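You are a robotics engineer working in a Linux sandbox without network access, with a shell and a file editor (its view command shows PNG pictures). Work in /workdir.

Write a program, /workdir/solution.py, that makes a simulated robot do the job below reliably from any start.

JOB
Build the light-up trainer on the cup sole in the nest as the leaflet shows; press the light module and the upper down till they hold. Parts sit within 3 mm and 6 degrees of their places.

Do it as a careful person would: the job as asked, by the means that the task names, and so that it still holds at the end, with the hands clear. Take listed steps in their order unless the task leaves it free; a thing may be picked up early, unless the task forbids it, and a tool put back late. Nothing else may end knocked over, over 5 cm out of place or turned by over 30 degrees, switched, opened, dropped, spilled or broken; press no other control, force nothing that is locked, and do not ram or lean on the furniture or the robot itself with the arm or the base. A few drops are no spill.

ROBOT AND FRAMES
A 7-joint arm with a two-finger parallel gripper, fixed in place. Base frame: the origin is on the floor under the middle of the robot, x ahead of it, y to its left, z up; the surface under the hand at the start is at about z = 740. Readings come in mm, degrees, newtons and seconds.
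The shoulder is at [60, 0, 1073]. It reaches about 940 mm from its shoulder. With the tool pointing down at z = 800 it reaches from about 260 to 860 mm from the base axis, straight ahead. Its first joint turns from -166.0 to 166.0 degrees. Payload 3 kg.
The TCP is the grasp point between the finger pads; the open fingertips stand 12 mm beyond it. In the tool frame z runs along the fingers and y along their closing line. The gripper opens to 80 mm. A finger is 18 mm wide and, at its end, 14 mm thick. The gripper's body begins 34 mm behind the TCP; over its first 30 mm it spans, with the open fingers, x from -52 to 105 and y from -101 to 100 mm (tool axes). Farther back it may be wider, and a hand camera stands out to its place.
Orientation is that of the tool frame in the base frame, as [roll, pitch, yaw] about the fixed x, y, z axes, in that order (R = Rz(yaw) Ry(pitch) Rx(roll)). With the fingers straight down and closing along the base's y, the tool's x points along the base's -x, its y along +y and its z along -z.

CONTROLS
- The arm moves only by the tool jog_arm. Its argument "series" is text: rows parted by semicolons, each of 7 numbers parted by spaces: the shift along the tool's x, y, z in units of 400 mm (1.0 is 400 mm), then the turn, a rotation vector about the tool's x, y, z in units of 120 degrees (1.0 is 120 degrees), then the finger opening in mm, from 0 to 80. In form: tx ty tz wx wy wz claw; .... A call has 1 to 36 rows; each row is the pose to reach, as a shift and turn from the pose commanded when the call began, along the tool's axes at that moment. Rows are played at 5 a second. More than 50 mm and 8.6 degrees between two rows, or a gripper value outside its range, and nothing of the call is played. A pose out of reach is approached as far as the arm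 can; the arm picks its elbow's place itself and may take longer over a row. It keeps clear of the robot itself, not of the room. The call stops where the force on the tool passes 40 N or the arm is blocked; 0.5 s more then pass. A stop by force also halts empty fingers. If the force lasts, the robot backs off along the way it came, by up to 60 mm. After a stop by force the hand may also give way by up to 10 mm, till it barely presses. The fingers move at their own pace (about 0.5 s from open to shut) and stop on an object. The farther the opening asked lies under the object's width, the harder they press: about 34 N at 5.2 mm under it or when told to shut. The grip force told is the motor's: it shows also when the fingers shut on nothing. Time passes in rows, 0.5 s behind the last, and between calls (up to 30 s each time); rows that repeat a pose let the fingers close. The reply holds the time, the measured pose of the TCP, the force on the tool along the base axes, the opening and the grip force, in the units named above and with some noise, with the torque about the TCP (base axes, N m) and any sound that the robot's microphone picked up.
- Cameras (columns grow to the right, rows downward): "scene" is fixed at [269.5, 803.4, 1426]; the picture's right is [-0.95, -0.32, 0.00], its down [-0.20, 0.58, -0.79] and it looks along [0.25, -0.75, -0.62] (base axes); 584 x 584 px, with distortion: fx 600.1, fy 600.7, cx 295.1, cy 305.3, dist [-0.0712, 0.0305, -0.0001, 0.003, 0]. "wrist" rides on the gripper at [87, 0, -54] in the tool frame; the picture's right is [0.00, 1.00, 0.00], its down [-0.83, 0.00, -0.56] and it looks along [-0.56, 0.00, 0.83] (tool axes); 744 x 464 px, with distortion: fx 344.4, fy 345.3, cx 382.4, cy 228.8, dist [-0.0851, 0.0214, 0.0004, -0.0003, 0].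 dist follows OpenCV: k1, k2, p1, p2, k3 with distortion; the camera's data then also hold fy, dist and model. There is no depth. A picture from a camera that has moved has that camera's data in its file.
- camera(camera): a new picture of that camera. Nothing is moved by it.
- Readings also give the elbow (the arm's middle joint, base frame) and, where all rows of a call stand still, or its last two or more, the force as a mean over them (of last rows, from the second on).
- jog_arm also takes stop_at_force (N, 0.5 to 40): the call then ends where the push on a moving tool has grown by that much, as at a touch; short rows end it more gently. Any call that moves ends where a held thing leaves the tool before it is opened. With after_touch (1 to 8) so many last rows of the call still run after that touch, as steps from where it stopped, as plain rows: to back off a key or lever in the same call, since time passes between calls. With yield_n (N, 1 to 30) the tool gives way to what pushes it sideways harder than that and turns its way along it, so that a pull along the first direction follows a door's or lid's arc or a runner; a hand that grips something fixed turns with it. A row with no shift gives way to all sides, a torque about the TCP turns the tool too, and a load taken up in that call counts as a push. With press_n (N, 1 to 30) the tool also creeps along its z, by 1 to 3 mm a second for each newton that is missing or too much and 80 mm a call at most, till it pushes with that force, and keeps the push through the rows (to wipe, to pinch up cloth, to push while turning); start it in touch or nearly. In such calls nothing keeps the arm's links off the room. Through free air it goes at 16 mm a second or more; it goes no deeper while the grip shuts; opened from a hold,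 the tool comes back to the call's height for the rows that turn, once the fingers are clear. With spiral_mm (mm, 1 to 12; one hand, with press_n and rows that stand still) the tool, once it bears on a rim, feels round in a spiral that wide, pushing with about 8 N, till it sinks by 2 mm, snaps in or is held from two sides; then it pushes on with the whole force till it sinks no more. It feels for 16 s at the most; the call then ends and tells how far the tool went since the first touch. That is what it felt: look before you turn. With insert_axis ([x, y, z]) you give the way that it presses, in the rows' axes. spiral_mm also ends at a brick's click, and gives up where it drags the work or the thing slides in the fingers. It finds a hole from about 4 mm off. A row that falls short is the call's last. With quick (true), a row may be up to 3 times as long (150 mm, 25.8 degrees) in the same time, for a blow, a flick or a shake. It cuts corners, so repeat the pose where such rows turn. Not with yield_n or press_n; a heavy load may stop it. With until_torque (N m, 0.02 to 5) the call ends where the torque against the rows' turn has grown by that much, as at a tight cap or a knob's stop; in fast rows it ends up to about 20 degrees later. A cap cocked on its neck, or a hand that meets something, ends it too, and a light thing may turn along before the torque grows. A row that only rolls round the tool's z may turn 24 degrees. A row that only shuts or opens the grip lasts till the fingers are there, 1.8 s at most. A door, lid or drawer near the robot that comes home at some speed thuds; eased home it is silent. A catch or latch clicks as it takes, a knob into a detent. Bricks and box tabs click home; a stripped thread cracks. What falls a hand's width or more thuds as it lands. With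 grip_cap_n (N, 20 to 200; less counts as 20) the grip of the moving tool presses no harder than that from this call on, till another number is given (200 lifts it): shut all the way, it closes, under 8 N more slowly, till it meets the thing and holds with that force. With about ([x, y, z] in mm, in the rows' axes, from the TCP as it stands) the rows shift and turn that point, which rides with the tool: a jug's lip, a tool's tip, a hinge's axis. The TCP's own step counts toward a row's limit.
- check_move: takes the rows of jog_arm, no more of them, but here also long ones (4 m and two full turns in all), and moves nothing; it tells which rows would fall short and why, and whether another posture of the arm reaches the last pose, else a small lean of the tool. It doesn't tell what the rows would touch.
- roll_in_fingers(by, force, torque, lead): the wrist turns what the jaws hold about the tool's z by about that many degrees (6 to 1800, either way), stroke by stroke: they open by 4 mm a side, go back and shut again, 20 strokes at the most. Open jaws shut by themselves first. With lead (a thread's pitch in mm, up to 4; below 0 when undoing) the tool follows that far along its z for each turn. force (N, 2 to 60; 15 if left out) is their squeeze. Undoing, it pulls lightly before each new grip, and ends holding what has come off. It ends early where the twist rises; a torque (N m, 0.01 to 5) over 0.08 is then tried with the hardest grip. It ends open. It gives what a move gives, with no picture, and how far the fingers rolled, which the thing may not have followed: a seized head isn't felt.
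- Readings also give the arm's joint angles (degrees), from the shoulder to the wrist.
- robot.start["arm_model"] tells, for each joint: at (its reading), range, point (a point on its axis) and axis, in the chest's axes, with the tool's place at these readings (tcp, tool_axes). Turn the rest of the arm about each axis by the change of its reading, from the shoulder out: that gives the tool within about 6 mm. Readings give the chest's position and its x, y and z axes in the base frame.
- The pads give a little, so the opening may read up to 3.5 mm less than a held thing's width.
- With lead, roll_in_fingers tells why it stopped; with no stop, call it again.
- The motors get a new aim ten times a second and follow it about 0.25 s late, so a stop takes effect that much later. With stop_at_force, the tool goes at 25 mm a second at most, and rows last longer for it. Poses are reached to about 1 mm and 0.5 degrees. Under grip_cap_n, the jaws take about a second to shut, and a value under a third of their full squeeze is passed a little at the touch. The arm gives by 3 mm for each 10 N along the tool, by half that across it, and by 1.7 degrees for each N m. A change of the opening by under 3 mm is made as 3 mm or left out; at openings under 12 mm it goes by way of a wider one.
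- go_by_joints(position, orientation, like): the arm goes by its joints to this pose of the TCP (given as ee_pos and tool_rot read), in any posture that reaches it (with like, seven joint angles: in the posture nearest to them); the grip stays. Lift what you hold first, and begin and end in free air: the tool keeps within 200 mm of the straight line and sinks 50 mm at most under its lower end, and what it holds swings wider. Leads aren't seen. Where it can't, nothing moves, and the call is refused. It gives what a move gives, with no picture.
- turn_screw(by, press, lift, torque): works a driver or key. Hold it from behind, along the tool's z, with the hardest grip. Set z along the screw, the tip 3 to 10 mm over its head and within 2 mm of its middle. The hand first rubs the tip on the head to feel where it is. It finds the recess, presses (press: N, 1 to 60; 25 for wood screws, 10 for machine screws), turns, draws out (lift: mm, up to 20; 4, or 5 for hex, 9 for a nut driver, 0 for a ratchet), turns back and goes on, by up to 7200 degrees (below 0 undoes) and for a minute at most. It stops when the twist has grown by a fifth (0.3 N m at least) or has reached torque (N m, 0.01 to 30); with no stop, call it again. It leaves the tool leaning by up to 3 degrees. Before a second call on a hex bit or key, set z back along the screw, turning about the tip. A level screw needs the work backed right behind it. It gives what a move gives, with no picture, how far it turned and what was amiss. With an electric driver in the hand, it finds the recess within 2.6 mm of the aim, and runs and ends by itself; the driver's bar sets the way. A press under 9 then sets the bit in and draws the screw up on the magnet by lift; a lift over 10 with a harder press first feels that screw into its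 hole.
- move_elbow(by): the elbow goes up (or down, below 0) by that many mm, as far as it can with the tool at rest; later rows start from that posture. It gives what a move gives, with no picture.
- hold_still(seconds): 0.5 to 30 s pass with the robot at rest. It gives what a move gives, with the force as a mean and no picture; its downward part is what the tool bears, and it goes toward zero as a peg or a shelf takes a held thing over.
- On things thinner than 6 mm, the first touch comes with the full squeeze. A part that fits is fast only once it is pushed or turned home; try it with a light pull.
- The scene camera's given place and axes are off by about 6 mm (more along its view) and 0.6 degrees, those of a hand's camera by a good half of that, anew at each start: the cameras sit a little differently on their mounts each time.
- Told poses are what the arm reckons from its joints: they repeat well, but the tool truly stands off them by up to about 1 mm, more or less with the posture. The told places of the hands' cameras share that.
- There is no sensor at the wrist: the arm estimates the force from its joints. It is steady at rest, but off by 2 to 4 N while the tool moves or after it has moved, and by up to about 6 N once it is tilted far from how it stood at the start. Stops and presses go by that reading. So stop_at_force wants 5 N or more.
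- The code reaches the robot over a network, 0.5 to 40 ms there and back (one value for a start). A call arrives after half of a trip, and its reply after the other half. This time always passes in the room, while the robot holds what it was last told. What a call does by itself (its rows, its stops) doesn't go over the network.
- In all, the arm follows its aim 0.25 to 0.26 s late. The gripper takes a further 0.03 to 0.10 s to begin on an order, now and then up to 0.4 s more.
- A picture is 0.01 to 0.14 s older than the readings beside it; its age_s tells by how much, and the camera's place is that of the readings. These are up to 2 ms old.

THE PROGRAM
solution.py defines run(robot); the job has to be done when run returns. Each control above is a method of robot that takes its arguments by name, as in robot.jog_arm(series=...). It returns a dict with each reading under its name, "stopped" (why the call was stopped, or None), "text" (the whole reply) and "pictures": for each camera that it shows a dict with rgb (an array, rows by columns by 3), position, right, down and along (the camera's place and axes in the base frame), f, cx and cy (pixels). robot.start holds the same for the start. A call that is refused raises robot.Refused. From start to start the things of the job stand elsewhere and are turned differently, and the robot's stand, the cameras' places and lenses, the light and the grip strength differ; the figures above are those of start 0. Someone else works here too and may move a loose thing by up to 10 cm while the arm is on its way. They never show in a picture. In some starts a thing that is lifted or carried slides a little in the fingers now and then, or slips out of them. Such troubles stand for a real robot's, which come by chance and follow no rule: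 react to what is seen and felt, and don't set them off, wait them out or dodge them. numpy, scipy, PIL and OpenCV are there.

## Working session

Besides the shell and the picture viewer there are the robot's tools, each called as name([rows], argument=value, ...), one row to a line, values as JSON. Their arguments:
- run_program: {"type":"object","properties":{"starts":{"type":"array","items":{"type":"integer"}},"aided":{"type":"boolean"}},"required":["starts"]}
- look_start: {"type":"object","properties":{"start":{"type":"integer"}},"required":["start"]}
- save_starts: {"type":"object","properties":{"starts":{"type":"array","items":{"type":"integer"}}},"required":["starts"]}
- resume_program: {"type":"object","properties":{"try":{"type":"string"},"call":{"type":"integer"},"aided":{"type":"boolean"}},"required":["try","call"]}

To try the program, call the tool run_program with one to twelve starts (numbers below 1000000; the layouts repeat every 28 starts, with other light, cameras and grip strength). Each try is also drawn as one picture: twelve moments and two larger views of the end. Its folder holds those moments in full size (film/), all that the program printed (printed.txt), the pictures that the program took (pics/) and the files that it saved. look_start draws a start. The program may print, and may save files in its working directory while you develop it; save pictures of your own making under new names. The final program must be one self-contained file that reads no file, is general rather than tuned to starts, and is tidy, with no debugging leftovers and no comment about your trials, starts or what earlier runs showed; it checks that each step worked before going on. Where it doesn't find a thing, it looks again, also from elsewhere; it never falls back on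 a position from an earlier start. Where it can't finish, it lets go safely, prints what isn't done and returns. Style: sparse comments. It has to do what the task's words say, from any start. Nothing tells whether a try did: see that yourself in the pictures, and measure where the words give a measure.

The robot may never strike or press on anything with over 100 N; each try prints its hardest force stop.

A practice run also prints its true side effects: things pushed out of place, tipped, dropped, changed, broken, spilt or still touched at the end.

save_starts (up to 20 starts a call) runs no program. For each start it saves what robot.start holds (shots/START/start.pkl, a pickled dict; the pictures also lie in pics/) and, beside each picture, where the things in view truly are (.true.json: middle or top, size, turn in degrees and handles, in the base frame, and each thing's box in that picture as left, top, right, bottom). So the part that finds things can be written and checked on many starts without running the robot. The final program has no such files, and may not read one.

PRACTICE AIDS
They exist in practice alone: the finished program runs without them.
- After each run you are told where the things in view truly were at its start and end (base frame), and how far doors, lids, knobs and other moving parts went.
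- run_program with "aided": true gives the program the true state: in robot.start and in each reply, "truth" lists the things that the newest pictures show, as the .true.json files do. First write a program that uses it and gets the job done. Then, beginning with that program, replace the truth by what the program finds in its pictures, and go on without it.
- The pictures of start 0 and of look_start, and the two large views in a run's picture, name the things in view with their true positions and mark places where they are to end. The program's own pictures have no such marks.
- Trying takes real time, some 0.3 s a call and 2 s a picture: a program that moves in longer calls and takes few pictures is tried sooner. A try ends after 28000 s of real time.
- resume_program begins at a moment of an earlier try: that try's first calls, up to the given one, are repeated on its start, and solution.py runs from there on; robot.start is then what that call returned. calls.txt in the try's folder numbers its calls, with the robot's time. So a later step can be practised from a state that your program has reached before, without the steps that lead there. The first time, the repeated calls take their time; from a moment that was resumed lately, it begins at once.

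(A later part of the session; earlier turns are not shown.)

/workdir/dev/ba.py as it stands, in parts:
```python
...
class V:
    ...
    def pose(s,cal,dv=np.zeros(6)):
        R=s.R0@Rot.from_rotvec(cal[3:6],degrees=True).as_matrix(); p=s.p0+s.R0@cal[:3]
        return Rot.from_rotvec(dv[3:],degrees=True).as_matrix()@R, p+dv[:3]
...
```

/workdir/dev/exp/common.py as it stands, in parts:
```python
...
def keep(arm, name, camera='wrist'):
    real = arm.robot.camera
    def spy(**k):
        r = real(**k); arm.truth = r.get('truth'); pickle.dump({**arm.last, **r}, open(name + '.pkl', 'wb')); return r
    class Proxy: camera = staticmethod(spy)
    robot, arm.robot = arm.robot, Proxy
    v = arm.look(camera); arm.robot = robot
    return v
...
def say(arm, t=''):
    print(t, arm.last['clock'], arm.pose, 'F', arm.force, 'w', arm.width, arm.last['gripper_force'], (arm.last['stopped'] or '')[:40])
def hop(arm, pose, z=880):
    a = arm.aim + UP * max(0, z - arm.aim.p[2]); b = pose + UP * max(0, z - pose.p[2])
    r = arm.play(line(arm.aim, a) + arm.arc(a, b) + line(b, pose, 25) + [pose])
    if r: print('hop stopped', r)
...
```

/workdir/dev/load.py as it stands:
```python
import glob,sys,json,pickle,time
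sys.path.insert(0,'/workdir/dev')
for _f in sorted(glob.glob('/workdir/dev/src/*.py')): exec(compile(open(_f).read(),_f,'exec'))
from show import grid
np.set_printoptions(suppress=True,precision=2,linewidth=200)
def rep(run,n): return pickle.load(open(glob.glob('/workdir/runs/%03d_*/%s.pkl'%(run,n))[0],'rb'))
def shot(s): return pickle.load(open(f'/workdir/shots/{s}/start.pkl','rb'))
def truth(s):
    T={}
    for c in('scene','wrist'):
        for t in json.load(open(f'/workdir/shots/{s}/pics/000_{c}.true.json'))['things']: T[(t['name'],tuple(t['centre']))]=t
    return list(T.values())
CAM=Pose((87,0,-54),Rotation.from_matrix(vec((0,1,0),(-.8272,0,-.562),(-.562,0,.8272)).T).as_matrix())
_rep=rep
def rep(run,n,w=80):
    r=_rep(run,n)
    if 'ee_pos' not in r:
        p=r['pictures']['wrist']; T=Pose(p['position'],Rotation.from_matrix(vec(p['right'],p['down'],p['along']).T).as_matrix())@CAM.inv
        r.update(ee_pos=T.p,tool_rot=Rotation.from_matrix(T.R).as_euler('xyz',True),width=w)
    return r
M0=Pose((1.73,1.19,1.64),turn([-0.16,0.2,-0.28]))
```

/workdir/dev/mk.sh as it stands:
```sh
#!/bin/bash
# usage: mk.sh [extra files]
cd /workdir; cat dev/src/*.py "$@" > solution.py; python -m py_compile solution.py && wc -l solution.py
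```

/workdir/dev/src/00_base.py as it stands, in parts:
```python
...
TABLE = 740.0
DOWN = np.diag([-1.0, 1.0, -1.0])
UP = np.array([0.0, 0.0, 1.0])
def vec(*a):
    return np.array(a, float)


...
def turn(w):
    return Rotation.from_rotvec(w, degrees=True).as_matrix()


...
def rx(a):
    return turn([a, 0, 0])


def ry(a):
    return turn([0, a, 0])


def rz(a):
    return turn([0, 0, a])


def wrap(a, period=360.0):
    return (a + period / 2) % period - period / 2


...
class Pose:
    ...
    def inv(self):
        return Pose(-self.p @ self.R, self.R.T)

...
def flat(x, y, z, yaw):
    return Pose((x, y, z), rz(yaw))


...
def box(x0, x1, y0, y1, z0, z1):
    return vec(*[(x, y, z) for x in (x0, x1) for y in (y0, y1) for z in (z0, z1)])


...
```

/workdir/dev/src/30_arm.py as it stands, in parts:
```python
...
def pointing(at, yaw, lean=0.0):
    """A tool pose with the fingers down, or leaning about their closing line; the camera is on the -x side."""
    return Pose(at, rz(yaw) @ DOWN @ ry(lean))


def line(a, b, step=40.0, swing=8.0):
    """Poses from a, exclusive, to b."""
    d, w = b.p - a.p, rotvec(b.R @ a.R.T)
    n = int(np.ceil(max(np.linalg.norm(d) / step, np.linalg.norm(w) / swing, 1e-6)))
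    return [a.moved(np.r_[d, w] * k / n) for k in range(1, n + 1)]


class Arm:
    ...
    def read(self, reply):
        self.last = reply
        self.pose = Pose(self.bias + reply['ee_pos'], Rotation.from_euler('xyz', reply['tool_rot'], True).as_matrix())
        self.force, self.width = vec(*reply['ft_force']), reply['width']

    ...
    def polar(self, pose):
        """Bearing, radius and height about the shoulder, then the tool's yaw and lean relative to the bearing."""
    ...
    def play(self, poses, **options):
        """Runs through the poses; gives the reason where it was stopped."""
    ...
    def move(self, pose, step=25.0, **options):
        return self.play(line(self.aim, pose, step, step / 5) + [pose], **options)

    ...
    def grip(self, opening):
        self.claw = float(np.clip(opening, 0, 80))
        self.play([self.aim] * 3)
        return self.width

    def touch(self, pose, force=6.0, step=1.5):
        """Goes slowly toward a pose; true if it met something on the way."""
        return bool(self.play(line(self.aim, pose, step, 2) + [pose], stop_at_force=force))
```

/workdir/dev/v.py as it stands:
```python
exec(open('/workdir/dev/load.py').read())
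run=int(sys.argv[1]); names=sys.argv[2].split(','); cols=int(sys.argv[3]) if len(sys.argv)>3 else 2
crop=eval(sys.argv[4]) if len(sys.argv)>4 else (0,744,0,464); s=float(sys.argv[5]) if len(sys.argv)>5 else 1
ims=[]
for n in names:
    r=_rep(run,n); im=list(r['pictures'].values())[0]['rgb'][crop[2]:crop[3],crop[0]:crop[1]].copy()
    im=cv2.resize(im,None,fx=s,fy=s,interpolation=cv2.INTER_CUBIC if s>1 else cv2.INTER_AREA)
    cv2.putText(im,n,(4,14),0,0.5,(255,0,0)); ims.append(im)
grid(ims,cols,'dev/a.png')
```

```bash
cd /workdir; head -24 runs/019_start0/printed.txt | cut -c1-200; python dev/v.py 19 pre0,hov0,pre1,end 2
```

```text
calib (2.0 1.1 1.5 | -0.2 0.1 -0.3) (609.8 47.7 761.5 | 0.0 0.0 -90.0) 0.13869349125731628
offset 7.949734848158553
back 47.2 (609.8 130.3 786.2 | 180.0 0.1 89.9) F [-1.2 -0.2  0. ] w 17.6 34.5 stopped in row 9: the force on the tool 
[-82.59   0.02  12.65]
down 48.5 (609.9 130.2 785.7 | 180.0 0.1 89.9) F [-1.9 -1.4  0.6] w 17.6 33.3 stopped in row 4: the force on the tool 
[-82.49   0.12  12.15]
[([-87.3, -0.7, 2.5], -9, 14)] [([1.7, 1.2, 4.5], 0, 0)]
[-85.69  -0.77   8.41]
[([-88.3, 0.3, 0.5], -10, 0)] [([1.7, 1.2, 4.5], 0, 0)]
heel pod 71.0 (791.2 -175.2 763.5 | -180.0 -0.1 -164.6) F [-0.5  0.   1. ] w 12.8 0.0 
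 err [ 0.41  0.1  -2.9 ] tip [-63.72  15.9    8.65]
  [([-88.3, -0.7, 0.5], -10, 0)]
heel pod 92.1 (521.0 -209.7 763.4 | 179.9 -0.1 165.2) F [-0.1  1.2 -0.7] w 17.6 33.7 
 err [ 0.69 -0.21 -2.77] tip [-63.25 -15.36   8.64]
  [([-88.3, 0.3, 0.5], -10, 0), ([-63.3, -15.8, 0.5], -133, 0)]
light bar 111.4 (585.0 -124.1 763.5 | 179.7 0.2 175.2) F [-1.9  0.3  0. ] w 28.8 33.2 
 err [ 0.81  0.23 -1.81] tip [-26.14  21.52   9.65]
  [([-25.3, 25.2, 0.5], 179, 0)]
light bar 133.2 (490.2 -315.4 763.8 | 179.8 -0.1 114.8) F [-1.1 -0.1 -1.1] w 28.8 32.8 
 err [-0.28 -0.62 -1.73] tip [-27.17 -22.91  10.07]
  [([-26.3, 25.2, 0.5], 179, 0), ([-26.3, -24.8, 0.5], 0, 0)]
light module 153.3 (481.3 124.0 763.8 | 179.8 -0.3 157.3) F [-1.  -0.2  0.2] w 26.9 33.3 
 err [-0.44 -0.09 -5.23] tip [-29.47  -0.14   6.57]
  [([-29.3, 0.2, 2.5], 179, 0)]
```

View /workdir/dev/a.png

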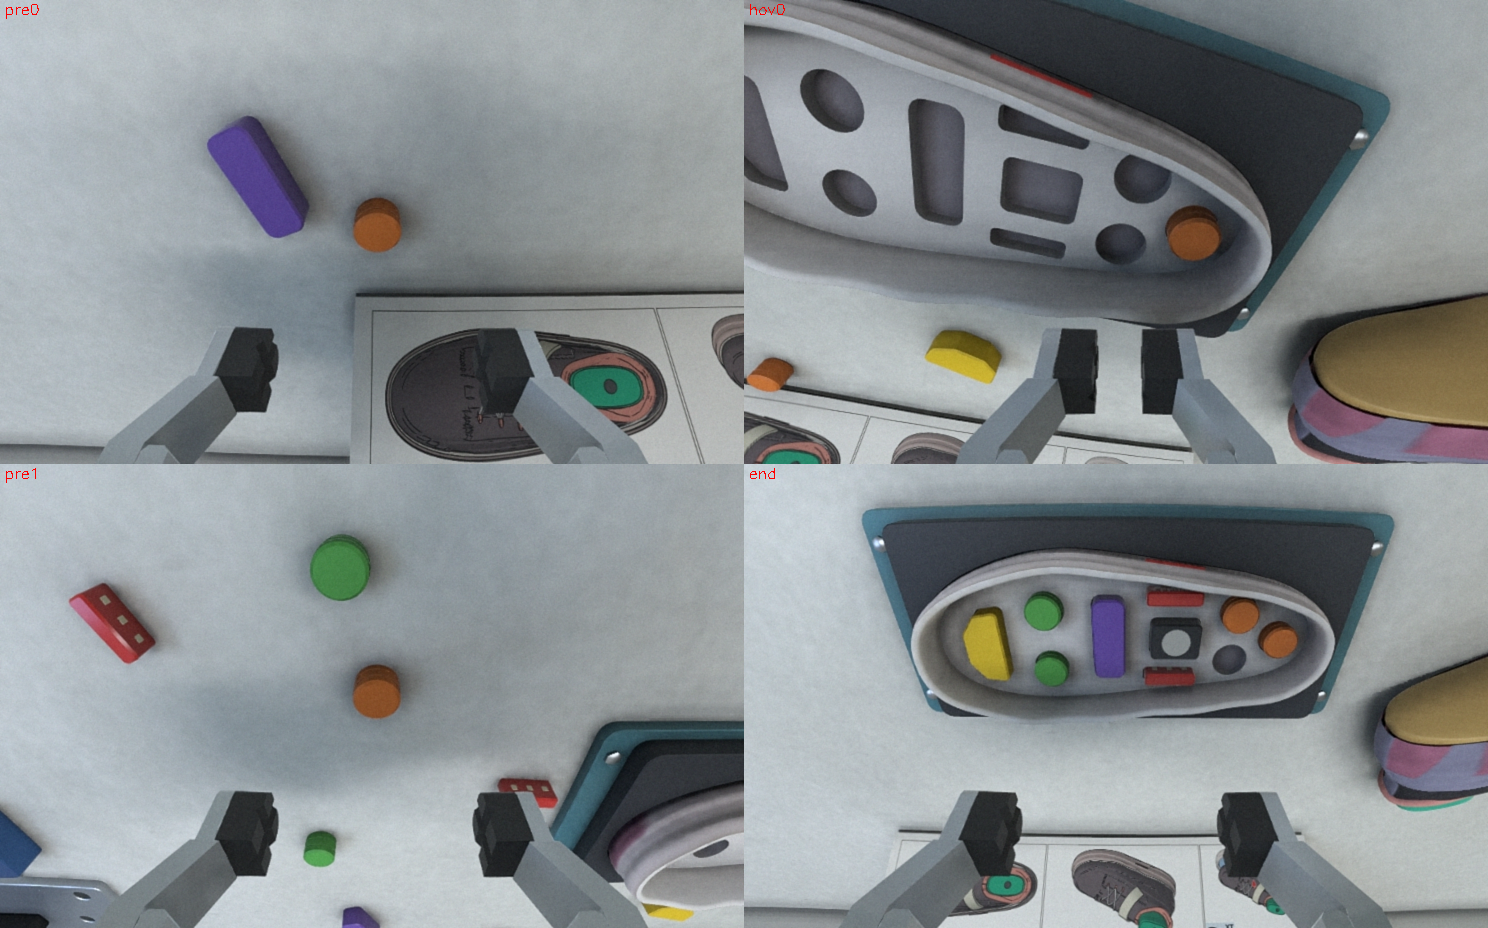

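```bash
cd /workdir; cat > dev/exp/e10.py <<'E'
def exact(arm, pose, within=0.3):
    arm.move(pose); off = np.zeros(3)
    for k in range(6):
        e = arm.pose.p - pose.p
        if np.linalg.norm(e[:2]) < within: break
        off -= 0.6 * e
        arm.play([pose + off + 2.5 * UP, pose + off, pose + off])
    return k
def tt(arm, name, sole):
    return [(sole.inv(t['centre']).round(1).tolist(), wrap(t['yaw'] - sole.yaw), t['tilt'], t['foot_top_z']) for t in arm.truth if t['name'] == name]
def run(robot):
    arm = Arm(robot); arm.mount = Pose((1.9, 1.1, 1.6), turn([-0.2, 0.2, -0.3]))
    sole = flat(609.8, 47.7, 761.5, -90)
    tip = lambda: sole.inv(arm.pose((0, 0, 12)))
    arm.move(arm.aim + 30 * UP); print(arm.robot.move_elbow(by=300)['text'][:50]); 
    M = flat(471, 299, 744, 91)
    G = pointing((-3, -0.3, -4 + 1.5 + 12), 180)
    S = sole @ flat(0.65, 1.0, 8.4 + 4, 0)
    G = min([G, G @ flat(0, 0, 0, 180)], key=lambda g: max(abs(arm.polar(M @ g)[3] - 45), abs(arm.polar(S @ g)[3] - 45)))
    print(arm.polar(M @ G), arm.polar(S @ G))
    arm.claw = 60
    hop(arm, M @ G + 110 * UP); keep(arm, 'm0'); print(tt(arm, 'midsole', sole))
    arm.move(M @ G + 40 * UP); keep(arm, 'm1')
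    exact(arm, M @ G); arm.grip(30); say(arm); keep(arm, 'm2')
    held = arm.pose.inv @ M
    arm.move(arm.aim + 60 * UP, 10); keep(arm, 'm3'); print(tt(arm, 'midsole', sole))
    T = S @ held.inv
    hop(arm, T + 30 * UP, 850); keep(arm, 'm4'); print(tt(arm, 'midsole', sole))
    exact(arm, T + 13 * UP)
    arm.touch(T - 4 * UP, 6); say(arm); print(tip()); keep(arm, 'm5'); print(tt(arm, 'midsole', sole))
    arm.grip(43); arm.move(arm.aim + 40 * UP, 8); keep(arm, 'm6'); print(tt(arm, 'midsole', sole), tt(arm, 'cup sole', sole))
    arm.grip(0)
    for x in (60, 0, -75):
        P = sole @ Pose((x, 0, 12), G.R)
        arm.move(P + 35 * UP); arm.touch(P + 10 * UP, 7); print(tip()); arm.move(P + 35 * UP)
    arm.grip(60); hop(arm, pointing(sole((0, 0, 130)), 0)); keep(arm, 'm7'); print(tt(arm, 'midsole', sole))
E
dev/mk.sh dev/exp/common.py dev/exp/e10.py; tail -1 runs/019_start0/calls.txt
```

```text
800 solution.py
182 268.7 s camera
```

resume_program(try="019_start0", call=182, aided=true)

```text
start 0: the program ran to its end; ended at 327 s after 40 calls; force stops 0; side effects: none; picture: runs/020_start0/film.png
truly, at the start (base frame, mm): heel pod middle [715.0, -16.0, 747.0], turned -103.0 degrees; heel pod middle [791.0, -176.0, 747.0], turned 96.0 degrees; heel pod middle [521.0, -209.0, 747.0], turned 138.0 degrees; forefoot pod middle [468.0, -222.0, 747.0], turned -56.0 degrees; forefoot pod middle [645.0, -246.0, 747.0], turned -31.0 degrees; light bar middle [589.0, -125.0, 747.0], turned 85.0 degrees; light bar middle [489.0, -314.0, 747.0], turned -155.0 degrees; arch support middle [769.0, -222.0, 747.0], turned -67.0 degrees; toe pad middle [741.0, 45.0, 748.0], turned 159.0 degrees; midsole middle [471.0, 299.0, 744.0],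 turned 91.0 degrees; light module middle [481.0, 123.0, 747.0], turned 67.0 degrees; lasted upper middle [675.0, 348.0, 774.0], turned 114.0 degrees; side ring middle [549.0, -560.0, 750.0], turned -92.0 degrees
truly, at the end (base frame, mm): heel pod middle [811.0, -93.0, 747.0], turned 99.0 degrees; light bar middle [635.0, 75.0, 762.0], turned 90.0 degrees; light bar middle [585.0, 74.0, 762.0], turned -89.0 degrees; arch support middle [610.0, 39.0, 762.0], turned -90.0 degrees; midsole middle [612.0, 46.0, 774.0], turned -90.0 degrees; lasted upper middle [675.0, 348.0, 774.0], turned 114.0 degrees; cup sole middle [611.0, 47.0, 766.0], turned -90.0 degrees; leaflet middle [932.0, 23.0, 873.0], turned -90.0 degrees
clock: 270.6
ee_pos: [609.6, 46.8, 921.1]
tool_rot
[ 35.71 506.75 753.5   55.29   0.     0.  ] [  5.17 552.85 783.4  -95.17   0.     0.  ]
[([-251.3, -138.8, -17.5], np.float64(-179.0), 0, [740.0, 748.0])]
 282.0 (471.5 296.0 753.3 | 180.0 0.0 -89.0) F [-1.   0.9  0.9] w 34.6 30.6 
[([-251.3, -139.8, 42.5], np.float64(-179.0), 0, [800.0, 809.0])]
[([0.7, 2.2, 43.5], np.float64(0.0), 0, [801.0, 810.0])]
 299.6 (610.7 50.0 783.2 | -179.9 0.1 89.9) F [-1.4  0.1  1.7] w 34.6 30.2 stopped in row 11: the force on the tool
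[-2.28  0.93  9.7 ]
[([1.7, 1.2, 12.5], np.float64(0.0), 0, [770.0, 778.0])]
[([1.7, 1.2, 12.5], np.float64(0.0), 0, [770.0, 778.0])] [([0.7, 1.2, 4.5], np.float64(0.0), 0, [748.0, 784.0])]
[59.99  0.06 16.18]
[ 0.29  0.56 16.28]
[-75.39   0.26  16.28]
[([1.7, 2.2, 12.5], np.float64(0.0), 0, [770.0, 778.0])]
```

```bash
cd /workdir; cat dev/exp/e7.py; tail -1 runs/020_start0/calls.txt; python dev/v.py 20 m0,m1,m4,m6,m7,m2 2 "(0,744,0,464)" 0.9
```

```text
def upper_truth(arm):
    return [t for t in arm.truth if t['name'] == 'lasted upper']
def weigh(arm, t):
    arm.read(arm.robot.hold_still(seconds=1.5)); print(t, arm.last.get('mean force'), arm.last['torque'], arm.width)
def cone_grip(phi, z=56):
    # tool z into the shoe, leaning phi from the shoe's -z toward -y; camera on the +y side
    return Pose((-65, 0, z), rx(-phi) @ rz(-90) @ DOWN)
def run(robot):
    arm = Arm(robot); arm.mount = Pose((1.9, 1.1, 1.6), turn([-0.2, 0.2, -0.3]))
    U = Pose((675, 348, 774), rz(114) @ ry(-4.6) @ rx(96))
    G = cone_grip(90, 55)
    print(G.R, U @ G, arm.posture(U @ G))
    arm.claw = 80
    hop(arm, U @ G + 70 * UP, 900); keep(arm, 'a'); weigh(arm, 'free')
    arm.touch(U @ G, 8, 4); say(arm); keep(arm, 'b')
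    arm.grip(0); say(arm); keep(arm, 'c'); print(upper_truth(arm))
    arm.move(arm.aim + 40 * UP, 8); weigh(arm, 'held'); keep(arm, 'd'); print(upper_truth(arm))
    arm.move(arm.aim + 80 * UP, 15); weigh(arm, 'held'); keep(arm, 'e'); keep(arm, 's', 'scene'); print(upper_truth(arm))
    U2 = Pose((430, -200, 774), rz(155) @ ry(-4.6) @ rx(96))
    hop(arm, U2 @ G + 30 * UP, 900); keep(arm, 'f'); print(upper_truth(arm))
    arm.touch(U2 @ G - 3 * UP, 6, 3); say(arm); arm.grip(80); arm.move(arm.aim + 90 * UP); keep(arm, 'g'); print(upper_truth(arm))
222 327.3 s camera
```

View /workdir/dev/a.png

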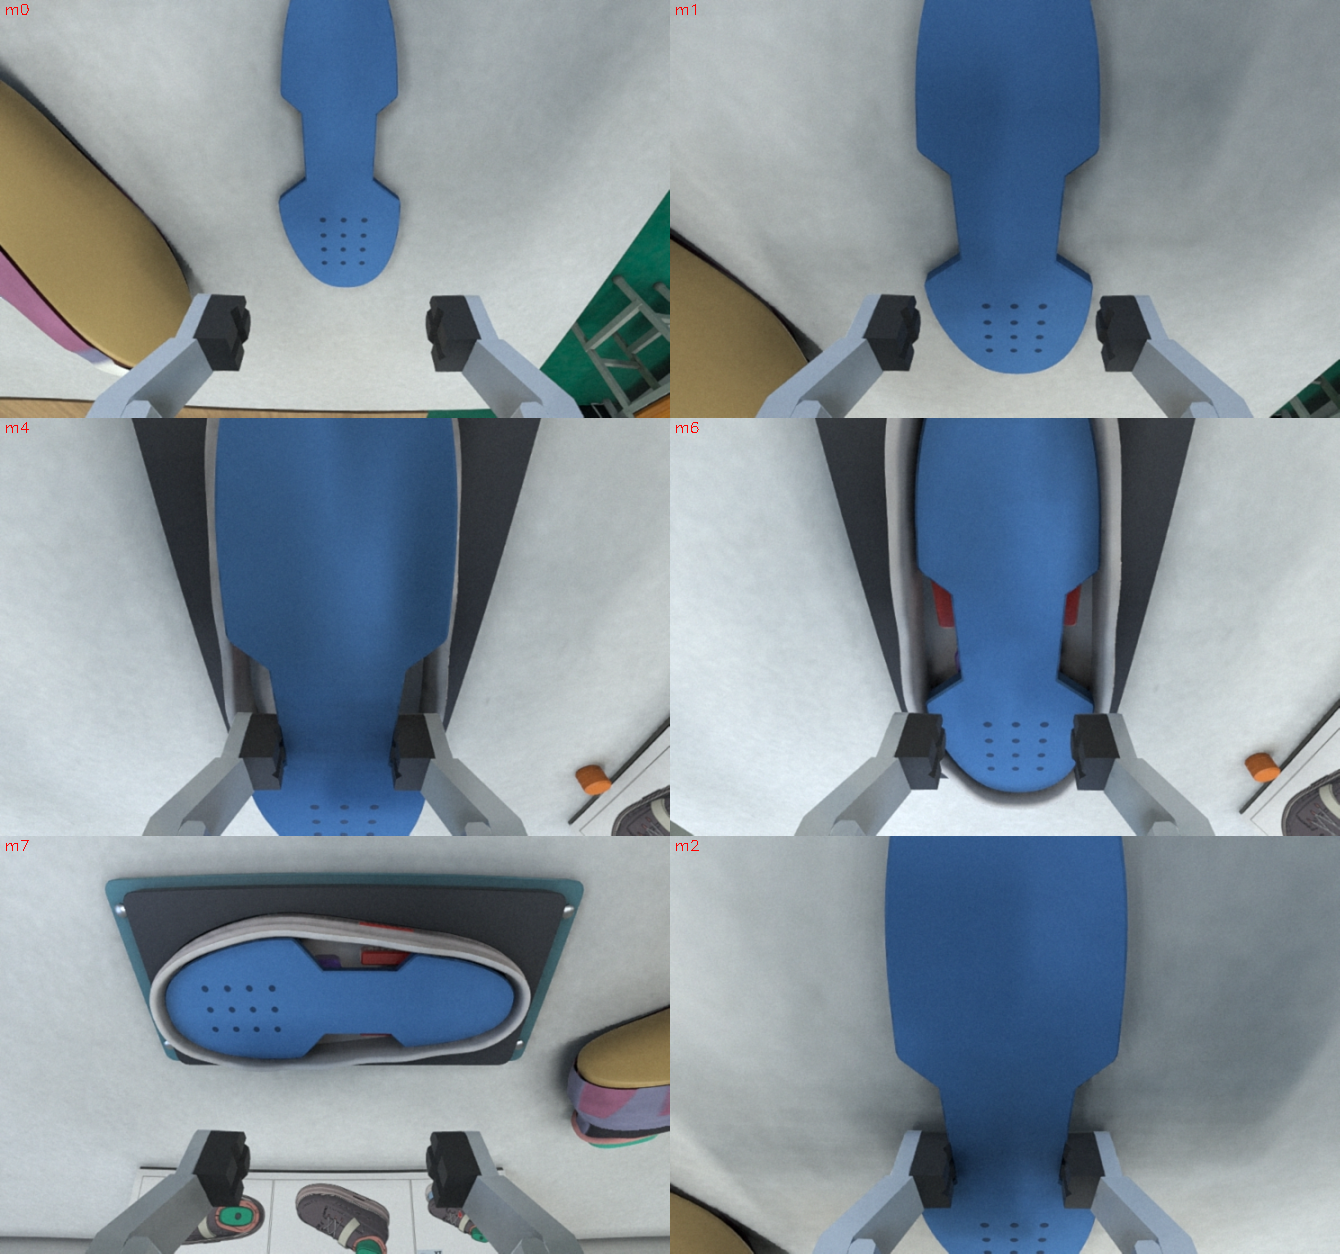

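```bash
cd /workdir; cat > dev/exp/e11.py <<'E'
def upper_truth(arm):
    return [t for t in arm.truth if t['name'] == 'lasted upper'][0]
def cone_grip(phi, z=56):
    return Pose((-65, 0, z), rx(-phi) @ rz(-90) @ DOWN)
def run(robot):
    arm = Arm(robot); arm.mount = Pose((1.9, 1.1, 1.6), turn([-0.2, 0.2, -0.3]))
    U = Pose((675, 348, 774), rz(114) @ ry(-4.6) @ rx(96))
    G = cone_grip(90, 55)
    arm.claw = 80
    hop(arm, U @ G + 70 * UP, 900); keep(arm, 'a'); print(upper_truth(arm))
    arm.touch(U @ G, 8, 4); say(arm)
    arm.grip(0); say(arm)
    arm.move(arm.aim + 120 * UP, 15)
    U2 = Pose((430, -200, 774), rz(155) @ ry(-4.6) @ rx(96))
    hop(arm, U2 @ G + 30 * UP, 900)
    arm.touch(U2 @ G - 3 * UP, 6, 3); say(arm); arm.grip(80); arm.move(arm.aim + 90 * UP); keep(arm, 'g'); t = upper_truth(arm); print(t)
    arm.read(arm.robot.move_elbow(by=300))
    U = Pose(t['centre'], rz(t['yaw']) @ ry(-4.6) @ rx(96))
    G = cone_grip(48, 57)
    hop(arm, U @ G @ Pose((0, 0, -60)), 880)
    arm.touch(U @ G, 8, 4); say(arm)
    arm.grip(0); say(arm)
    body = box(-105, 105, -40, 40, -58, -20)
    path = []
    for f in np.linspace(0, 1, 25):
        P = Pose(U.p, rz(t['yaw']) @ ry(-4.6 * (1 - f)) @ rx(96 - 89 * f))
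        P = P + UP * (TABLE + 12 - P(body)[:, 2].min() - (1 - f) * 10)
        path.append(P @ G)
    arm.play(line(arm.aim, path[0], 5) + path[1:] + path[-1:]); say(arm); keep(arm, 'e'); print(upper_truth(arm))
    arm.touch(arm.aim - 25 * UP, 7, 2); say(arm); keep(arm, 'f'); print(upper_truth(arm))
    arm.grip(80); arm.move(arm.aim @ Pose((0, 0, -60))); keep(arm, 'g'); t = upper_truth(arm); print(t)
    U = flat(*t['centre'][:2], 740, t['yaw'])
    hop(arm, U @ pointing((-65, -1.2, 220), 90), 940); arm.read(arm.robot.move_elbow(by=300)); keep(arm, 'h')
E
dev/mk.sh dev/exp/common.py dev/exp/e11.py
```

```text
797 solution.py
```

resume_program(try="020_start0", call=222, aided=true)

```text
start 0: the program crashed; ended at 355 s after 14 calls; force stops 0; side effects: none; picture: runs/021_start0/film.png
truly, at the start (base frame, mm): heel pod middle [715.0, -16.0, 747.0], turned -103.0 degrees; heel pod middle [791.0, -176.0, 747.0], turned 96.0 degrees; heel pod middle [521.0, -209.0, 747.0], turned 138.0 degrees; forefoot pod middle [468.0, -222.0, 747.0], turned -56.0 degrees; forefoot pod middle [645.0, -246.0, 747.0], turned -31.0 degrees; light bar middle [589.0, -125.0, 747.0], turned 85.0 degrees; light bar middle [489.0, -314.0, 747.0], turned -155.0 degrees; arch support middle [769.0, -222.0, 747.0], turned -67.0 degrees; toe pad middle [741.0, 45.0, 748.0], turned 159.0 degrees; midsole middle [471.0, 299.0, 744.0], turned 91.0 degrees; light module middle [481.0, 123.0, 747.0], turned 67.0 degrees; lasted upper middle [675.0, 348.0, 774.0], turned 114.0 degrees; side ring middle [549.0, -560.0, 750.0], turned -92.0 degrees
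truly, at the end (base frame, mm): heel pod middle [811.0, -93.0, 747.0], turned 99.0 degrees; light bar middle [635.0, 75.0, 762.0], turned 90.0 degrees; light bar middle [585.0, 74.0, 762.0], turned -89.0 degrees; arch support middle [610.0, 39.0, 762.0], turned -90.0 degrees; midsole middle [612.0, 46.0, 774.0], turned -90.0 degrees; lasted upper middle [701.0, 365.0, 774.0], turned 109.0 degrees; cup sole middle [611.0, 47.0, 766.0], turned -90.0 degrees; leaflet middle [932.0, 23.0, 873.0], turned -90.0 degrees
{'name': 'lasted upper', 'centre': [675.0, 348.0, 774.0], 'size': [218.0, 83.0, 116.0], 'yaw': 114.0, 'tilt': 96, 'foot_top_z': [718.0, 830.0]}
 335.0 (750.3 311.5 763.5 | 175.1 -6.1 -155.4) F [-1.1  0.2 -0.8] w 80.0 0.0 
 336.3 (750.3 311.6 763.6 | 175.2 -6.3 -155.4) F [ 0.1  0.5 -0.5] w 60.8 33.6 
 346.7 (511.9 -177.4 760.5 | 175.5 -5.9 -114.7) F [-1.9  1.6  1.5] w 0.0 25.9 
{'name': 'lasted upper', 'centre': [701.0, 365.0, 774.0], 'size': [218.0, 83.0, 116.0], 'yaw': 109.0, 'tilt': 96, 'foot_top_z': [718.0, 830.0]}
Traceback (most recent call last):
  File "solution.py", line 785, in run
    arm.touch(U @ G, 8, 4); say(arm)
    ~~~~~~~~~^^^^^^^^^^^^^
  File "solution.py", line 721, in touch
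    return bool(self.play(line(self.aim, pose, step, 2) + [pose], stop_at_force=force))
                ~~~~~~~~~^^^^^^^^^^^^^^^^^^^^^^^^^^^^^^^^^^^^^^^^^^^^^^^^^^^^^^^^^^^^^
  File "solution.py", line 692, in play
    self.read(self.robot.jog_arm(series=series, **options))
              ~~~~~~~~~~~~~~~~~~^^^^^^^^^^^^^^^^^^^^^^^^^^
Refused: row 1 steps farther than a row can; nothing moved
```

```bash
cd /workdir; tail -16 runs/021_start0/calls.txt | cut -c1-150
```

```text
220 323.4 s jog_arm
221 327.3 s jog_arm
222 327.3 s camera
223 330.6 s jog_arm
224 330.6 s camera
225 335.0 s jog_arm
226 336.3 s jog_arm
227 338.2 s jog_arm
228 343.8 s jog_arm
229 346.7 s jog_arm
230 348.2 s jog_arm
231 349.7 s jog_arm
232 349.7 s camera
233 350.6 s move_elbow
234 354.0 s jog_arm
235 354.9 s jog_arm
```

View /workdir/runs/021_start0/film.png

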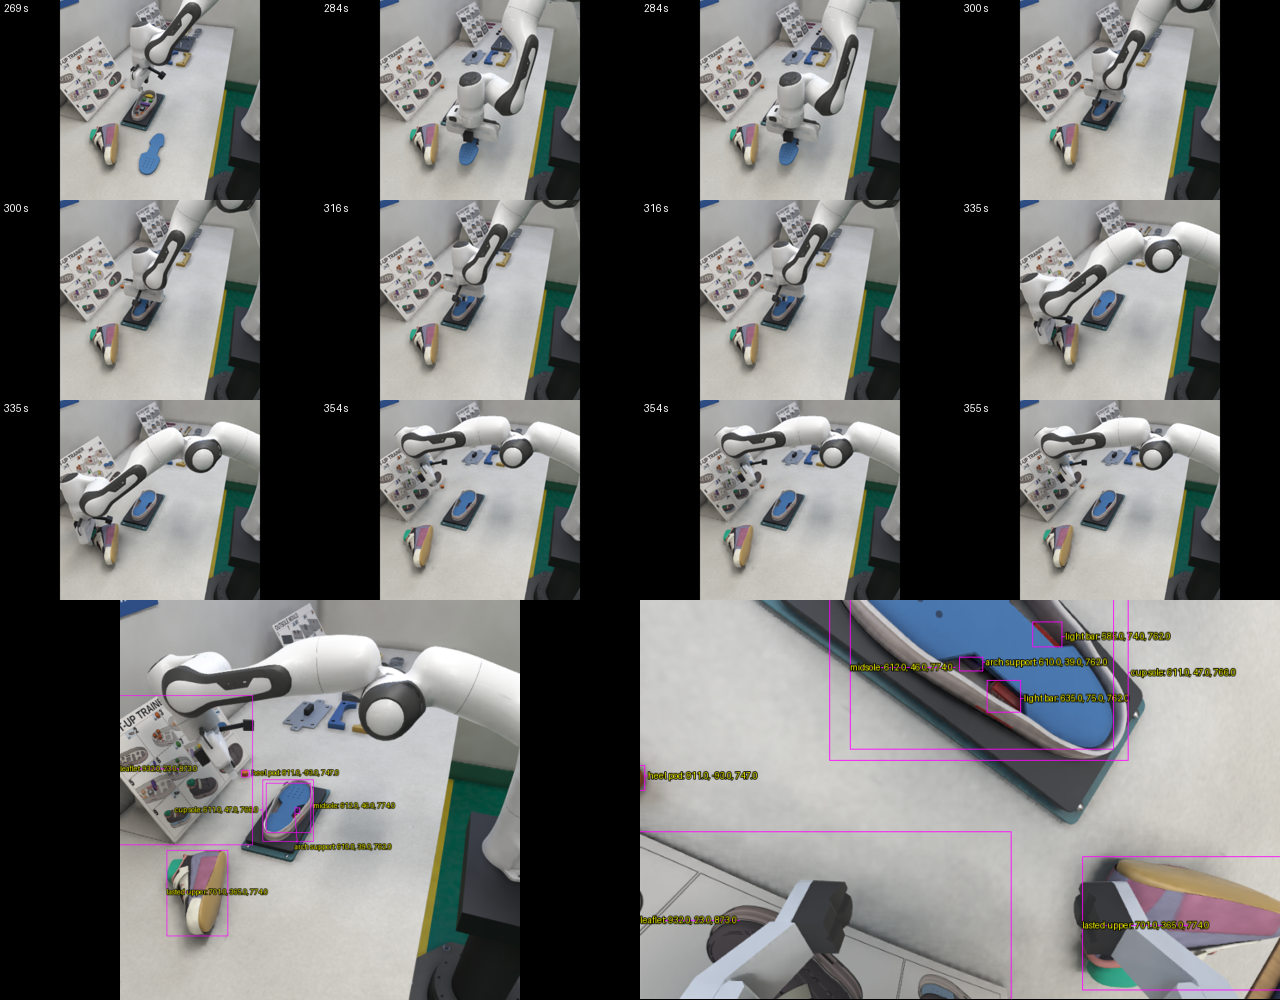

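```bash
cd /workdir; cat > dev/exp/e12.py <<'E'
def upper_truth(arm):
    t = [t for t in arm.truth if t['name'] == 'lasted upper'][0]
    return t['centre'], t['yaw'], t['tilt'], t['foot_top_z']
def run(robot):
    arm = Arm(robot); arm.mount = Pose((1.9, 1.1, 1.6), turn([-0.2, 0.2, -0.3])); arm.claw = 0
    for k in range(12):
        r = arm.move(arm.aim + 10 * UP, 10); keep(arm, 'l%d' % k); print(k, r, arm.width, arm.force, upper_truth(arm))
    arm.claw = 80
    # out of reach
    P = arm.aim + vec(150, 50, 0)
    arm.move(P); say(arm); print(arm.last['text'])
    arm.move(arm.aim - vec(30, 10, 0)); say(arm); print(arm.aim)
E
dev/mk.sh dev/exp/common.py dev/exp/e12.py
```

```text
776 solution.py
```

resume_program(try="021_start0", call=226, aided=true)

```text
start 0: the program ran to its end; ended at 350 s after 26 calls; force stops 0; side effects: none; picture: runs/022_start0/film.png
truly, at the start (base frame, mm): heel pod middle [715.0, -16.0, 747.0], turned -103.0 degrees; heel pod middle [791.0, -176.0, 747.0], turned 96.0 degrees; heel pod middle [521.0, -209.0, 747.0], turned 138.0 degrees; forefoot pod middle [468.0, -222.0, 747.0], turned -56.0 degrees; forefoot pod middle [645.0, -246.0, 747.0], turned -31.0 degrees; light bar middle [589.0, -125.0, 747.0], turned 85.0 degrees; light bar middle [489.0, -314.0, 747.0], turned -155.0 degrees; arch support middle [769.0, -222.0, 747.0], turned -67.0 degrees; toe pad middle [741.0, 45.0, 748.0], turned 159.0 degrees; midsole middle [471.0, 299.0, 744.0], turned 91.0 degrees; light module middle [481.0, 123.0, 747.0], turned 67.0 degrees; lasted upper middle [675.0, 348.0, 774.0], turned 114.0 degrees; side ring middle [549.0, -560.0, 750.0], turned -92.0 degrees
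truly, at the end (base frame, mm): heel pod middle [811.0, -93.0, 747.0], turned 99.0 degrees; arch support middle [610.0, 39.0, 762.0], turned -90.0 degrees; midsole middle [612.0, 46.0, 774.0], turned -90.0 degrees; lasted upper middle [700.0, 355.0, 774.0], turned 101.0 degrees; cup sole middle [611.0, 47.0, 766.0], turned -90.0 degrees; leaflet middle [932.0, 23.0, 873.0], turned -90.0 degrees
0 None 60.8 [-0.8  1.  -3. ] ([675.0, 348.0, 779.0], 114.0, 90, [727.0, 830.0])
1 None 60.8 [-0.3  0.6 -4.3] ([676.0, 348.0, 789.0], 113.0, 91, [737.0, 841.0])
2 None 60.8 [-0.7  0.5 -4.2] ([676.0, 348.0, 799.0], 114.0, 90, [747.0, 851.0])
3 None 60.8 [-2.  -0.5 -4.2] ([675.0, 348.0, 809.0], 114.0, 90, [757.0, 861.0])
4 None 60.8 [-1.2  0.5 -3.5] ([675.0, 348.0, 819.0], 114.0, 90, [767.0, 871.0])
5 None 60.8 [-1.5  0.4 -5.2] ([676.0, 348.0, 829.0], 114.0, 90, [777.0, 881.0])
6 None 60.8 [-0.7 -0.2 -4.4] ([676.0, 348.0, 839.0], 114.0, 90, [787.0, 891.0])
7 None 60.8 [-2.7  0.6 -4.5] ([676.0, 348.0, 849.0], 114.0, 90, [797.0, 901.0])
8 None 60.8 [-1.2  0.2 -4. ] ([676.0, 348.0, 859.0], 114.0, 90, [807.0, 911.0])
9 None 60.8 [-2.4  0.5 -4.9] ([676.0, 348.0, 869.0], 114.0, 90, [817.0, 921.0])
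10 None 60.8 [-1.   1.5 -4.8] ([676.0, 348.0, 879.0], 114.0, 90, [827.0, 931.0])
11 None 60.8 [ 0.1  1.2 -4.2] ([676.0, 348.0, 889.0], 114.0, 90, [837.0, 940.0])
 349.0 (776.5 320.3 882.5 | 175.3 -5.9 -155.5) F [-1.7  0.2  0.4] w 80.0 0.0 
clock: 349.0
ee_pos: [776.7, 319.8, 882.4]
tool_rot: [175.3, -5.9, -155.5]
ft_force: [-1.7, 0.2, 0.4]
torque: [-0.09, -0.15, 0.05]
width: 80.0
gripper_force: 0.0
joint angles: [19.5, 73.8, 12.6, 26.7, -7.6, 85.9, 0.3]
elbow: [361.1, 126.0, 1084.0]
out of reach, approached as far as the arm can: row 2 (row 2: the arm is stretched; short by 18.0 mm and 0.0 degrees)
joints allow a turn about the tool's z of: [120.0, -210.0]
chest position: [-0.1, 0.2, 1072.9]
chest axes: [[1.0, 0.0, 0.0], [0.0, 1.0, 0.0], [0.0, 0.0, 1.0]]
heard: thud
 350.3 (746.1 310.2 882.9 | 175.3 -5.9 -155.5) F [-1.2  0.6 -0.5] w 80.0 0.1 
(746.5 310.3 882.5 | 175.3 -5.9 -155.5)
```

```bash
cd /workdir; python - <<'E'
s=open('dev/exp/e11.py').read()
a=s.index("    arm.claw = 80\n    hop"); b=s.index("    U2 = ")
s=s[:a]+"    arm.claw = 0\n"+s[b:]
s=s.replace("hop(arm, U2 @ G + 30 * UP, 900)","hop(arm, U2 @ G + 30 * UP, 850)")
open('dev/exp/e13.py','w').write(s)
E
dev/mk.sh dev/exp/common.py dev/exp/e13.py; sed -n 226,252p runs/022_start0/calls.txt | tr '\n' ';'
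```

```text
793 solution.py
226 336.3 s jog_arm;227 337.2 s jog_arm;228 337.2 s camera;229 338.2 s jog_arm;230 338.2 s camera;231 339.2 s jog_arm;232 339.2 s camera;233 340.1 s jog_arm;234 340.1 s camera;235 341.1 s jog_arm;236 341.1 s camera;237 342.1 s jog_arm;238 342.1 s camera;239 343.0 s jog_arm;240 343.0 s camera;241 344.0 s jog_arm;242 344.0 s camera;243 344.9 s jog_arm;244 345.0 s camera;245 345.9 s jog_arm;246 345.9 s camera;247 346.9 s jog_arm;248 346.9 s camera;249 347.8 s jog_arm;250 347.8 s camera;251 349.0 s jog_arm;252 350.3 s jog_arm;
```

resume_program(try="022_start0", call=244, aided=true)

```text
start 0: the program ran to its end; ended at 382 s after 19 calls; force stops 0; side effects: none; picture: runs/023_start0/film.png
truly, at the start (base frame, mm): heel pod middle [715.0, -16.0, 747.0], turned -103.0 degrees; heel pod middle [791.0, -176.0, 747.0], turned 96.0 degrees; heel pod middle [521.0, -209.0, 747.0], turned 138.0 degrees; forefoot pod middle [468.0, -222.0, 747.0], turned -56.0 degrees; forefoot pod middle [645.0, -246.0, 747.0], turned -31.0 degrees; light bar middle [589.0, -125.0, 747.0], turned 85.0 degrees; light bar middle [489.0, -314.0, 747.0], turned -155.0 degrees; arch support middle [769.0, -222.0, 747.0], turned -67.0 degrees; toe pad middle [741.0, 45.0, 748.0], turned 159.0 degrees; midsole middle [471.0, 299.0, 744.0], turned 91.0 degrees; light module middle [481.0, 123.0, 747.0], turned 67.0 degrees; lasted upper middle [675.0, 348.0, 774.0], turned 114.0 degrees; side ring middle [549.0, -560.0, 750.0], turned -92.0 degrees
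truly, at the end (base frame, mm): heel pod middle [811.0, -93.0, 747.0], turned 99.0 degrees; arch support middle [610.0, 39.0, 762.0], turned -90.0 degrees; midsole middle [612.0, 46.0, 774.0], turned -90.0 degrees; lasted upper middle [439.0, -186.0, 798.0], turned 154.0 degrees; cup sole middle [611.0, 47.0, 766.0], turned -90.0 degrees; side ring middle [549.0, -560.0, 750.0], turned -92.0 degrees; side ring middle [646.0, -560.0, 750.0], turned -88.0 degrees
 351.6 (512.1 -177.8 782.1 | 175.1 -6.3 -114.4) F [-1.9  0.4 -3.4] w 60.8 34.1 stopped in row 6: the force on the tool 
{'name': 'lasted upper', 'centre': [432.0, -197.0, 774.0], 'size': [218.0, 83.0, 116.0], 'yaw': 154.0, 'tilt': 96, 'foot_top_z': [718.0, 830.0]}
 362.1 (514.6 -175.2 762.5 | 173.6 -47.4 -111.2) F [-2.4  0.8  1.3] w 80.0 0.1 
 363.4 (514.8 -174.9 762.4 | 173.6 -47.4 -111.2) F [-2.8  1.4  0.5] w 61.1 34.0 
 369.5 (492.5 -220.3 870.9 | -179.5 41.2 -115.8) F [-0.2 -0.7 -2.6] w 60.8 33.9 
{'name': 'lasted upper', 'centre': [437.0, -189.0, 811.0], 'size': [218.0, 83.0, 116.0], 'yaw': 155.0, 'tilt': 6, 'foot_top_z': [748.0, 874.0]}
 371.7 (492.6 -220.3 860.5 | 179.5 41.2 -116.5) F [-0.3 -0.5 -1.2] w 60.8 33.8 stopped in row 8: the force on the tool 
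{'name': 'lasted upper', 'centre': [436.0, -189.0, 802.0], 'size': [218.0, 83.0, 116.0], 'yaw': 155.0, 'tilt': 6, 'foot_top_z': [740.0, 863.0]}
{'name': 'lasted upper', 'centre': [439.0, -186.0, 798.0], 'size': [218.0, 83.0, 116.0], 'yaw': 154.0, 'tilt': 0, 'foot_top_z': [740.0, 855.0]}
```

```bash
cd /workdir; cat > dev/exp/e14.py <<'E'
def exact(arm, pose, within=0.3):
    arm.move(pose); off = np.zeros(3)
    for k in range(6):
        e = arm.pose.p - pose.p
        if np.linalg.norm(e[:2]) < within: break
        off -= 0.6 * e
        arm.play([pose + off + 2.5 * UP, pose + off, pose + off])
    return k
def tt(arm, name, sole):
    return [(sole.inv(t['centre']).round(1).tolist(), int(wrap(t['yaw'] - sole.yaw)), t['tilt'], t['foot_top_z']) for t in arm.truth if t['name'] == name]
def heard(arm):
    return [l for l in arm.last['text'].split('\n') if 'heard' in l]
def run(robot):
    arm = Arm(robot); arm.mount = Pose((1.9, 1.1, 1.6), turn([-0.2, 0.2, -0.3]))
    sole = flat(609.8, 47.7, 761.5, -90)
    U = flat(439, -186, 740, 154)
    for yaw, w in ((90, 78), (90, 66), (180, 50), (180, 38)):
        arm.claw = w
        hop(arm, U @ pointing((-64.6, -1.2, 135), yaw), 880)
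        arm.touch(U @ pointing((-64.6, -1.2, 90), yaw), 6); print(yaw, w, U.inv(arm.pose((0, 0, 12))), arm.force)
    keep(arm, 'x'); print(tt(arm, 'lasted upper', U))
    G = pointing((-64.6, -1.2, 114), 90)
    arm.claw = 76
    hop(arm, U @ G + 30 * UP, 880); keep(arm, 'a'); exact(arm, U @ G); arm.grip(0); say(arm); keep(arm, 'b'); print(tt(arm, 'lasted upper', U))
    held = arm.pose.inv @ U
    arm.move(arm.aim + 30 * UP, 8); keep(arm, 'c'); print(tt(arm, 'lasted upper', U))
    S = sole @ flat(0.65, 1.23, 16.3, 0)
    T = S @ held.inv
    hop(arm, T + 25 * UP, 920); keep(arm, 'd'); keep(arm, 's', 'scene'); print(tt(arm, 'lasted upper', sole))
    exact(arm, T + 12 * UP); keep(arm, 'e'); print(tt(arm, 'lasted upper', sole))
    arm.touch(T - 4 * UP, 8); say(arm); print(T.inv @ arm.pose); keep(arm, 'f'); print(tt(arm, 'lasted upper', sole))
    arm.grip(76); arm.move(arm.aim + 40 * UP); keep(arm, 'g'); print(tt(arm, 'lasted upper', sole), tt(arm, 'cup sole', sole), tt(arm, 'midsole', sole))
    arm.grip(0)
    P = sole @ pointing((-50, 0, 16.3 + 115 + 12), 90)
    arm.move(P + 15 * UP); arm.touch(P - 5 * UP); print(P.inv @ arm.pose)
    for f in (10, 15, 20, 25, 30):
        arm.play([arm.aim] * 6, press_n=f); print(' press', f, P.inv @ arm.pose, arm.force, heard(arm))
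    arm.move(P + 50 * UP); keep(arm, 'h'); keep(arm, 's2', 'scene'); print(tt(arm, 'lasted upper', sole), tt(arm, 'cup sole', sole))
E
dev/mk.sh dev/exp/common.py dev/exp/e14.py; tail -1 runs/023_start0/calls.txt
```

```text
802 solution.py
263 381.6 s camera
```

resume_program(try="023_start0", call=263, aided=true)

```text
start 0: the program ran to its end; ended at 440 s after 39 calls; force stops 0; side effects: none; picture: runs/024_start0/film.png
truly, at the start (base frame, mm): heel pod middle [715.0, -16.0, 747.0], turned -103.0 degrees; heel pod middle [791.0, -176.0, 747.0], turned 96.0 degrees; heel pod middle [521.0, -209.0, 747.0], turned 138.0 degrees; forefoot pod middle [468.0, -222.0, 747.0], turned -56.0 degrees; forefoot pod middle [645.0, -246.0, 747.0], turned -31.0 degrees; light bar middle [589.0, -125.0, 747.0], turned 85.0 degrees; light bar middle [489.0, -314.0, 747.0], turned -155.0 degrees; arch support middle [769.0, -222.0, 747.0], turned -67.0 degrees; toe pad middle [741.0, 45.0, 748.0], turned 159.0 degrees; midsole middle [471.0, 299.0, 744.0], turned 91.0 degrees; light module middle [481.0, 123.0, 747.0], turned 67.0 degrees; lasted upper middle [675.0, 348.0, 774.0], turned 114.0 degrees; side ring middle [549.0, -560.0, 750.0], turned -92.0 degrees
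truly, at the end (base frame, mm): heel pod middle [811.0, -93.0, 747.0], turned 99.0 degrees; light bar middle [585.0, 74.0, 769.0], turned -90.0 degrees; arch support middle [609.0, 38.0, 767.0], turned -90.0 degrees; midsole middle [612.0, 46.0, 778.0], turned -90.0 degrees; lasted upper middle [701.0, 115.0, 827.0], turned -2.0 degrees; cup sole middle [610.0, 46.0, 770.0], turned -90.0 degrees; leaflet middle [932.0, 23.0, 873.0], turned -90.0 degrees
90 78 [-64.51  -1.26  98.3 ] [-1.5 -0.1  1.6]
90 66 [-64.53  -1.72 100.3 ] [-1.5  0.6  0.8]
180 50 [-64.25  -0.78 103.8 ] [-1.9  0.6 -2.1]
180 38 [-64.66  -0.89 103.9 ] [-1.2  0.2 -1.3]
[([-68.7, 63.3, 58.0], 89, 0, [740.0, 856.0])]
 412.4 (497.8 -213.2 853.8 | -179.9 -0.4 64.3) F [-0.9  0.   0.1] w 31.4 34.1 
[([-66.5, 63.3, 58.0], 90, 0, [740.0, 856.0])]
[([-66.5, 63.3, 87.0], 90, 1, [768.0, 885.0])]
[([-63.3, 62.2, 94.5], 90, 3, [792.0, 920.0])]
[([-63.3, 61.2, 81.5], 90, 3, [780.0, 907.0])]
 423.2 (609.5 111.4 900.8 | -179.6 -0.5 -179.8) F [-1.3  0.8 -3. ] w 31.4 33.2 stopped in row 5: the force on the tool 
(0.2 -0.4 -9.1 | 0.3 0.1 0.1)
[([-63.3, 61.2, 78.5], 90, 3, [777.0, 904.0])]
[([-66.3, 81.2, 67.5], 89, 19, [738.0, 920.0])] [([0.7, 1.2, 4.5], 0, 0, [748.0, 784.0])] [([1.7, 2.2, 12.5], 0, 0, [770.0, 778.0])]
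(0.1 0.7 -9.4 | -0.2 0.3 -0.2)
 press 10 (-0.6 0.1 -0.7 | -0.3 0.1 -0.2) [-3.6  0.   7.3] []
 press 15 (-1.3 0.1 -0.2 | -0.5 -0.1 -0.2) [-3.2 -0.1 13.4] []
 press 20 (-1.9 0.5 1.1 | -0.6 -0.2 -0.2) [-4.3 -0.6 18.2] []
 press 25 (-1.9 0.2 2.7 | -0.7 -0.3 -0.3) [-5.4 -1.1 22.2] []
 press 30 (-2.7 0.6 4.5 | -0.8 -0.5 -0.2) [-5.4 -2.7 30.2] []
[([-67.3, 91.2, 65.5], 88, 18, [737.0, 917.0])] [([1.7, 0.2, 8.5], 0, 6, [746.0, 795.0])]
```

```bash
cd /workdir; python - <<'E'
s=open('dev/exp/e14.py').read()
a=s.index("    for yaw, w in"); b=s.index("    keep(arm, 'x')")
s=s[:a]+s[b:]
open('dev/exp/e14.py','w').write(s)
E
dev/mk.sh dev/exp/common.py dev/exp/e14.py
```

```text
798 solution.py
```

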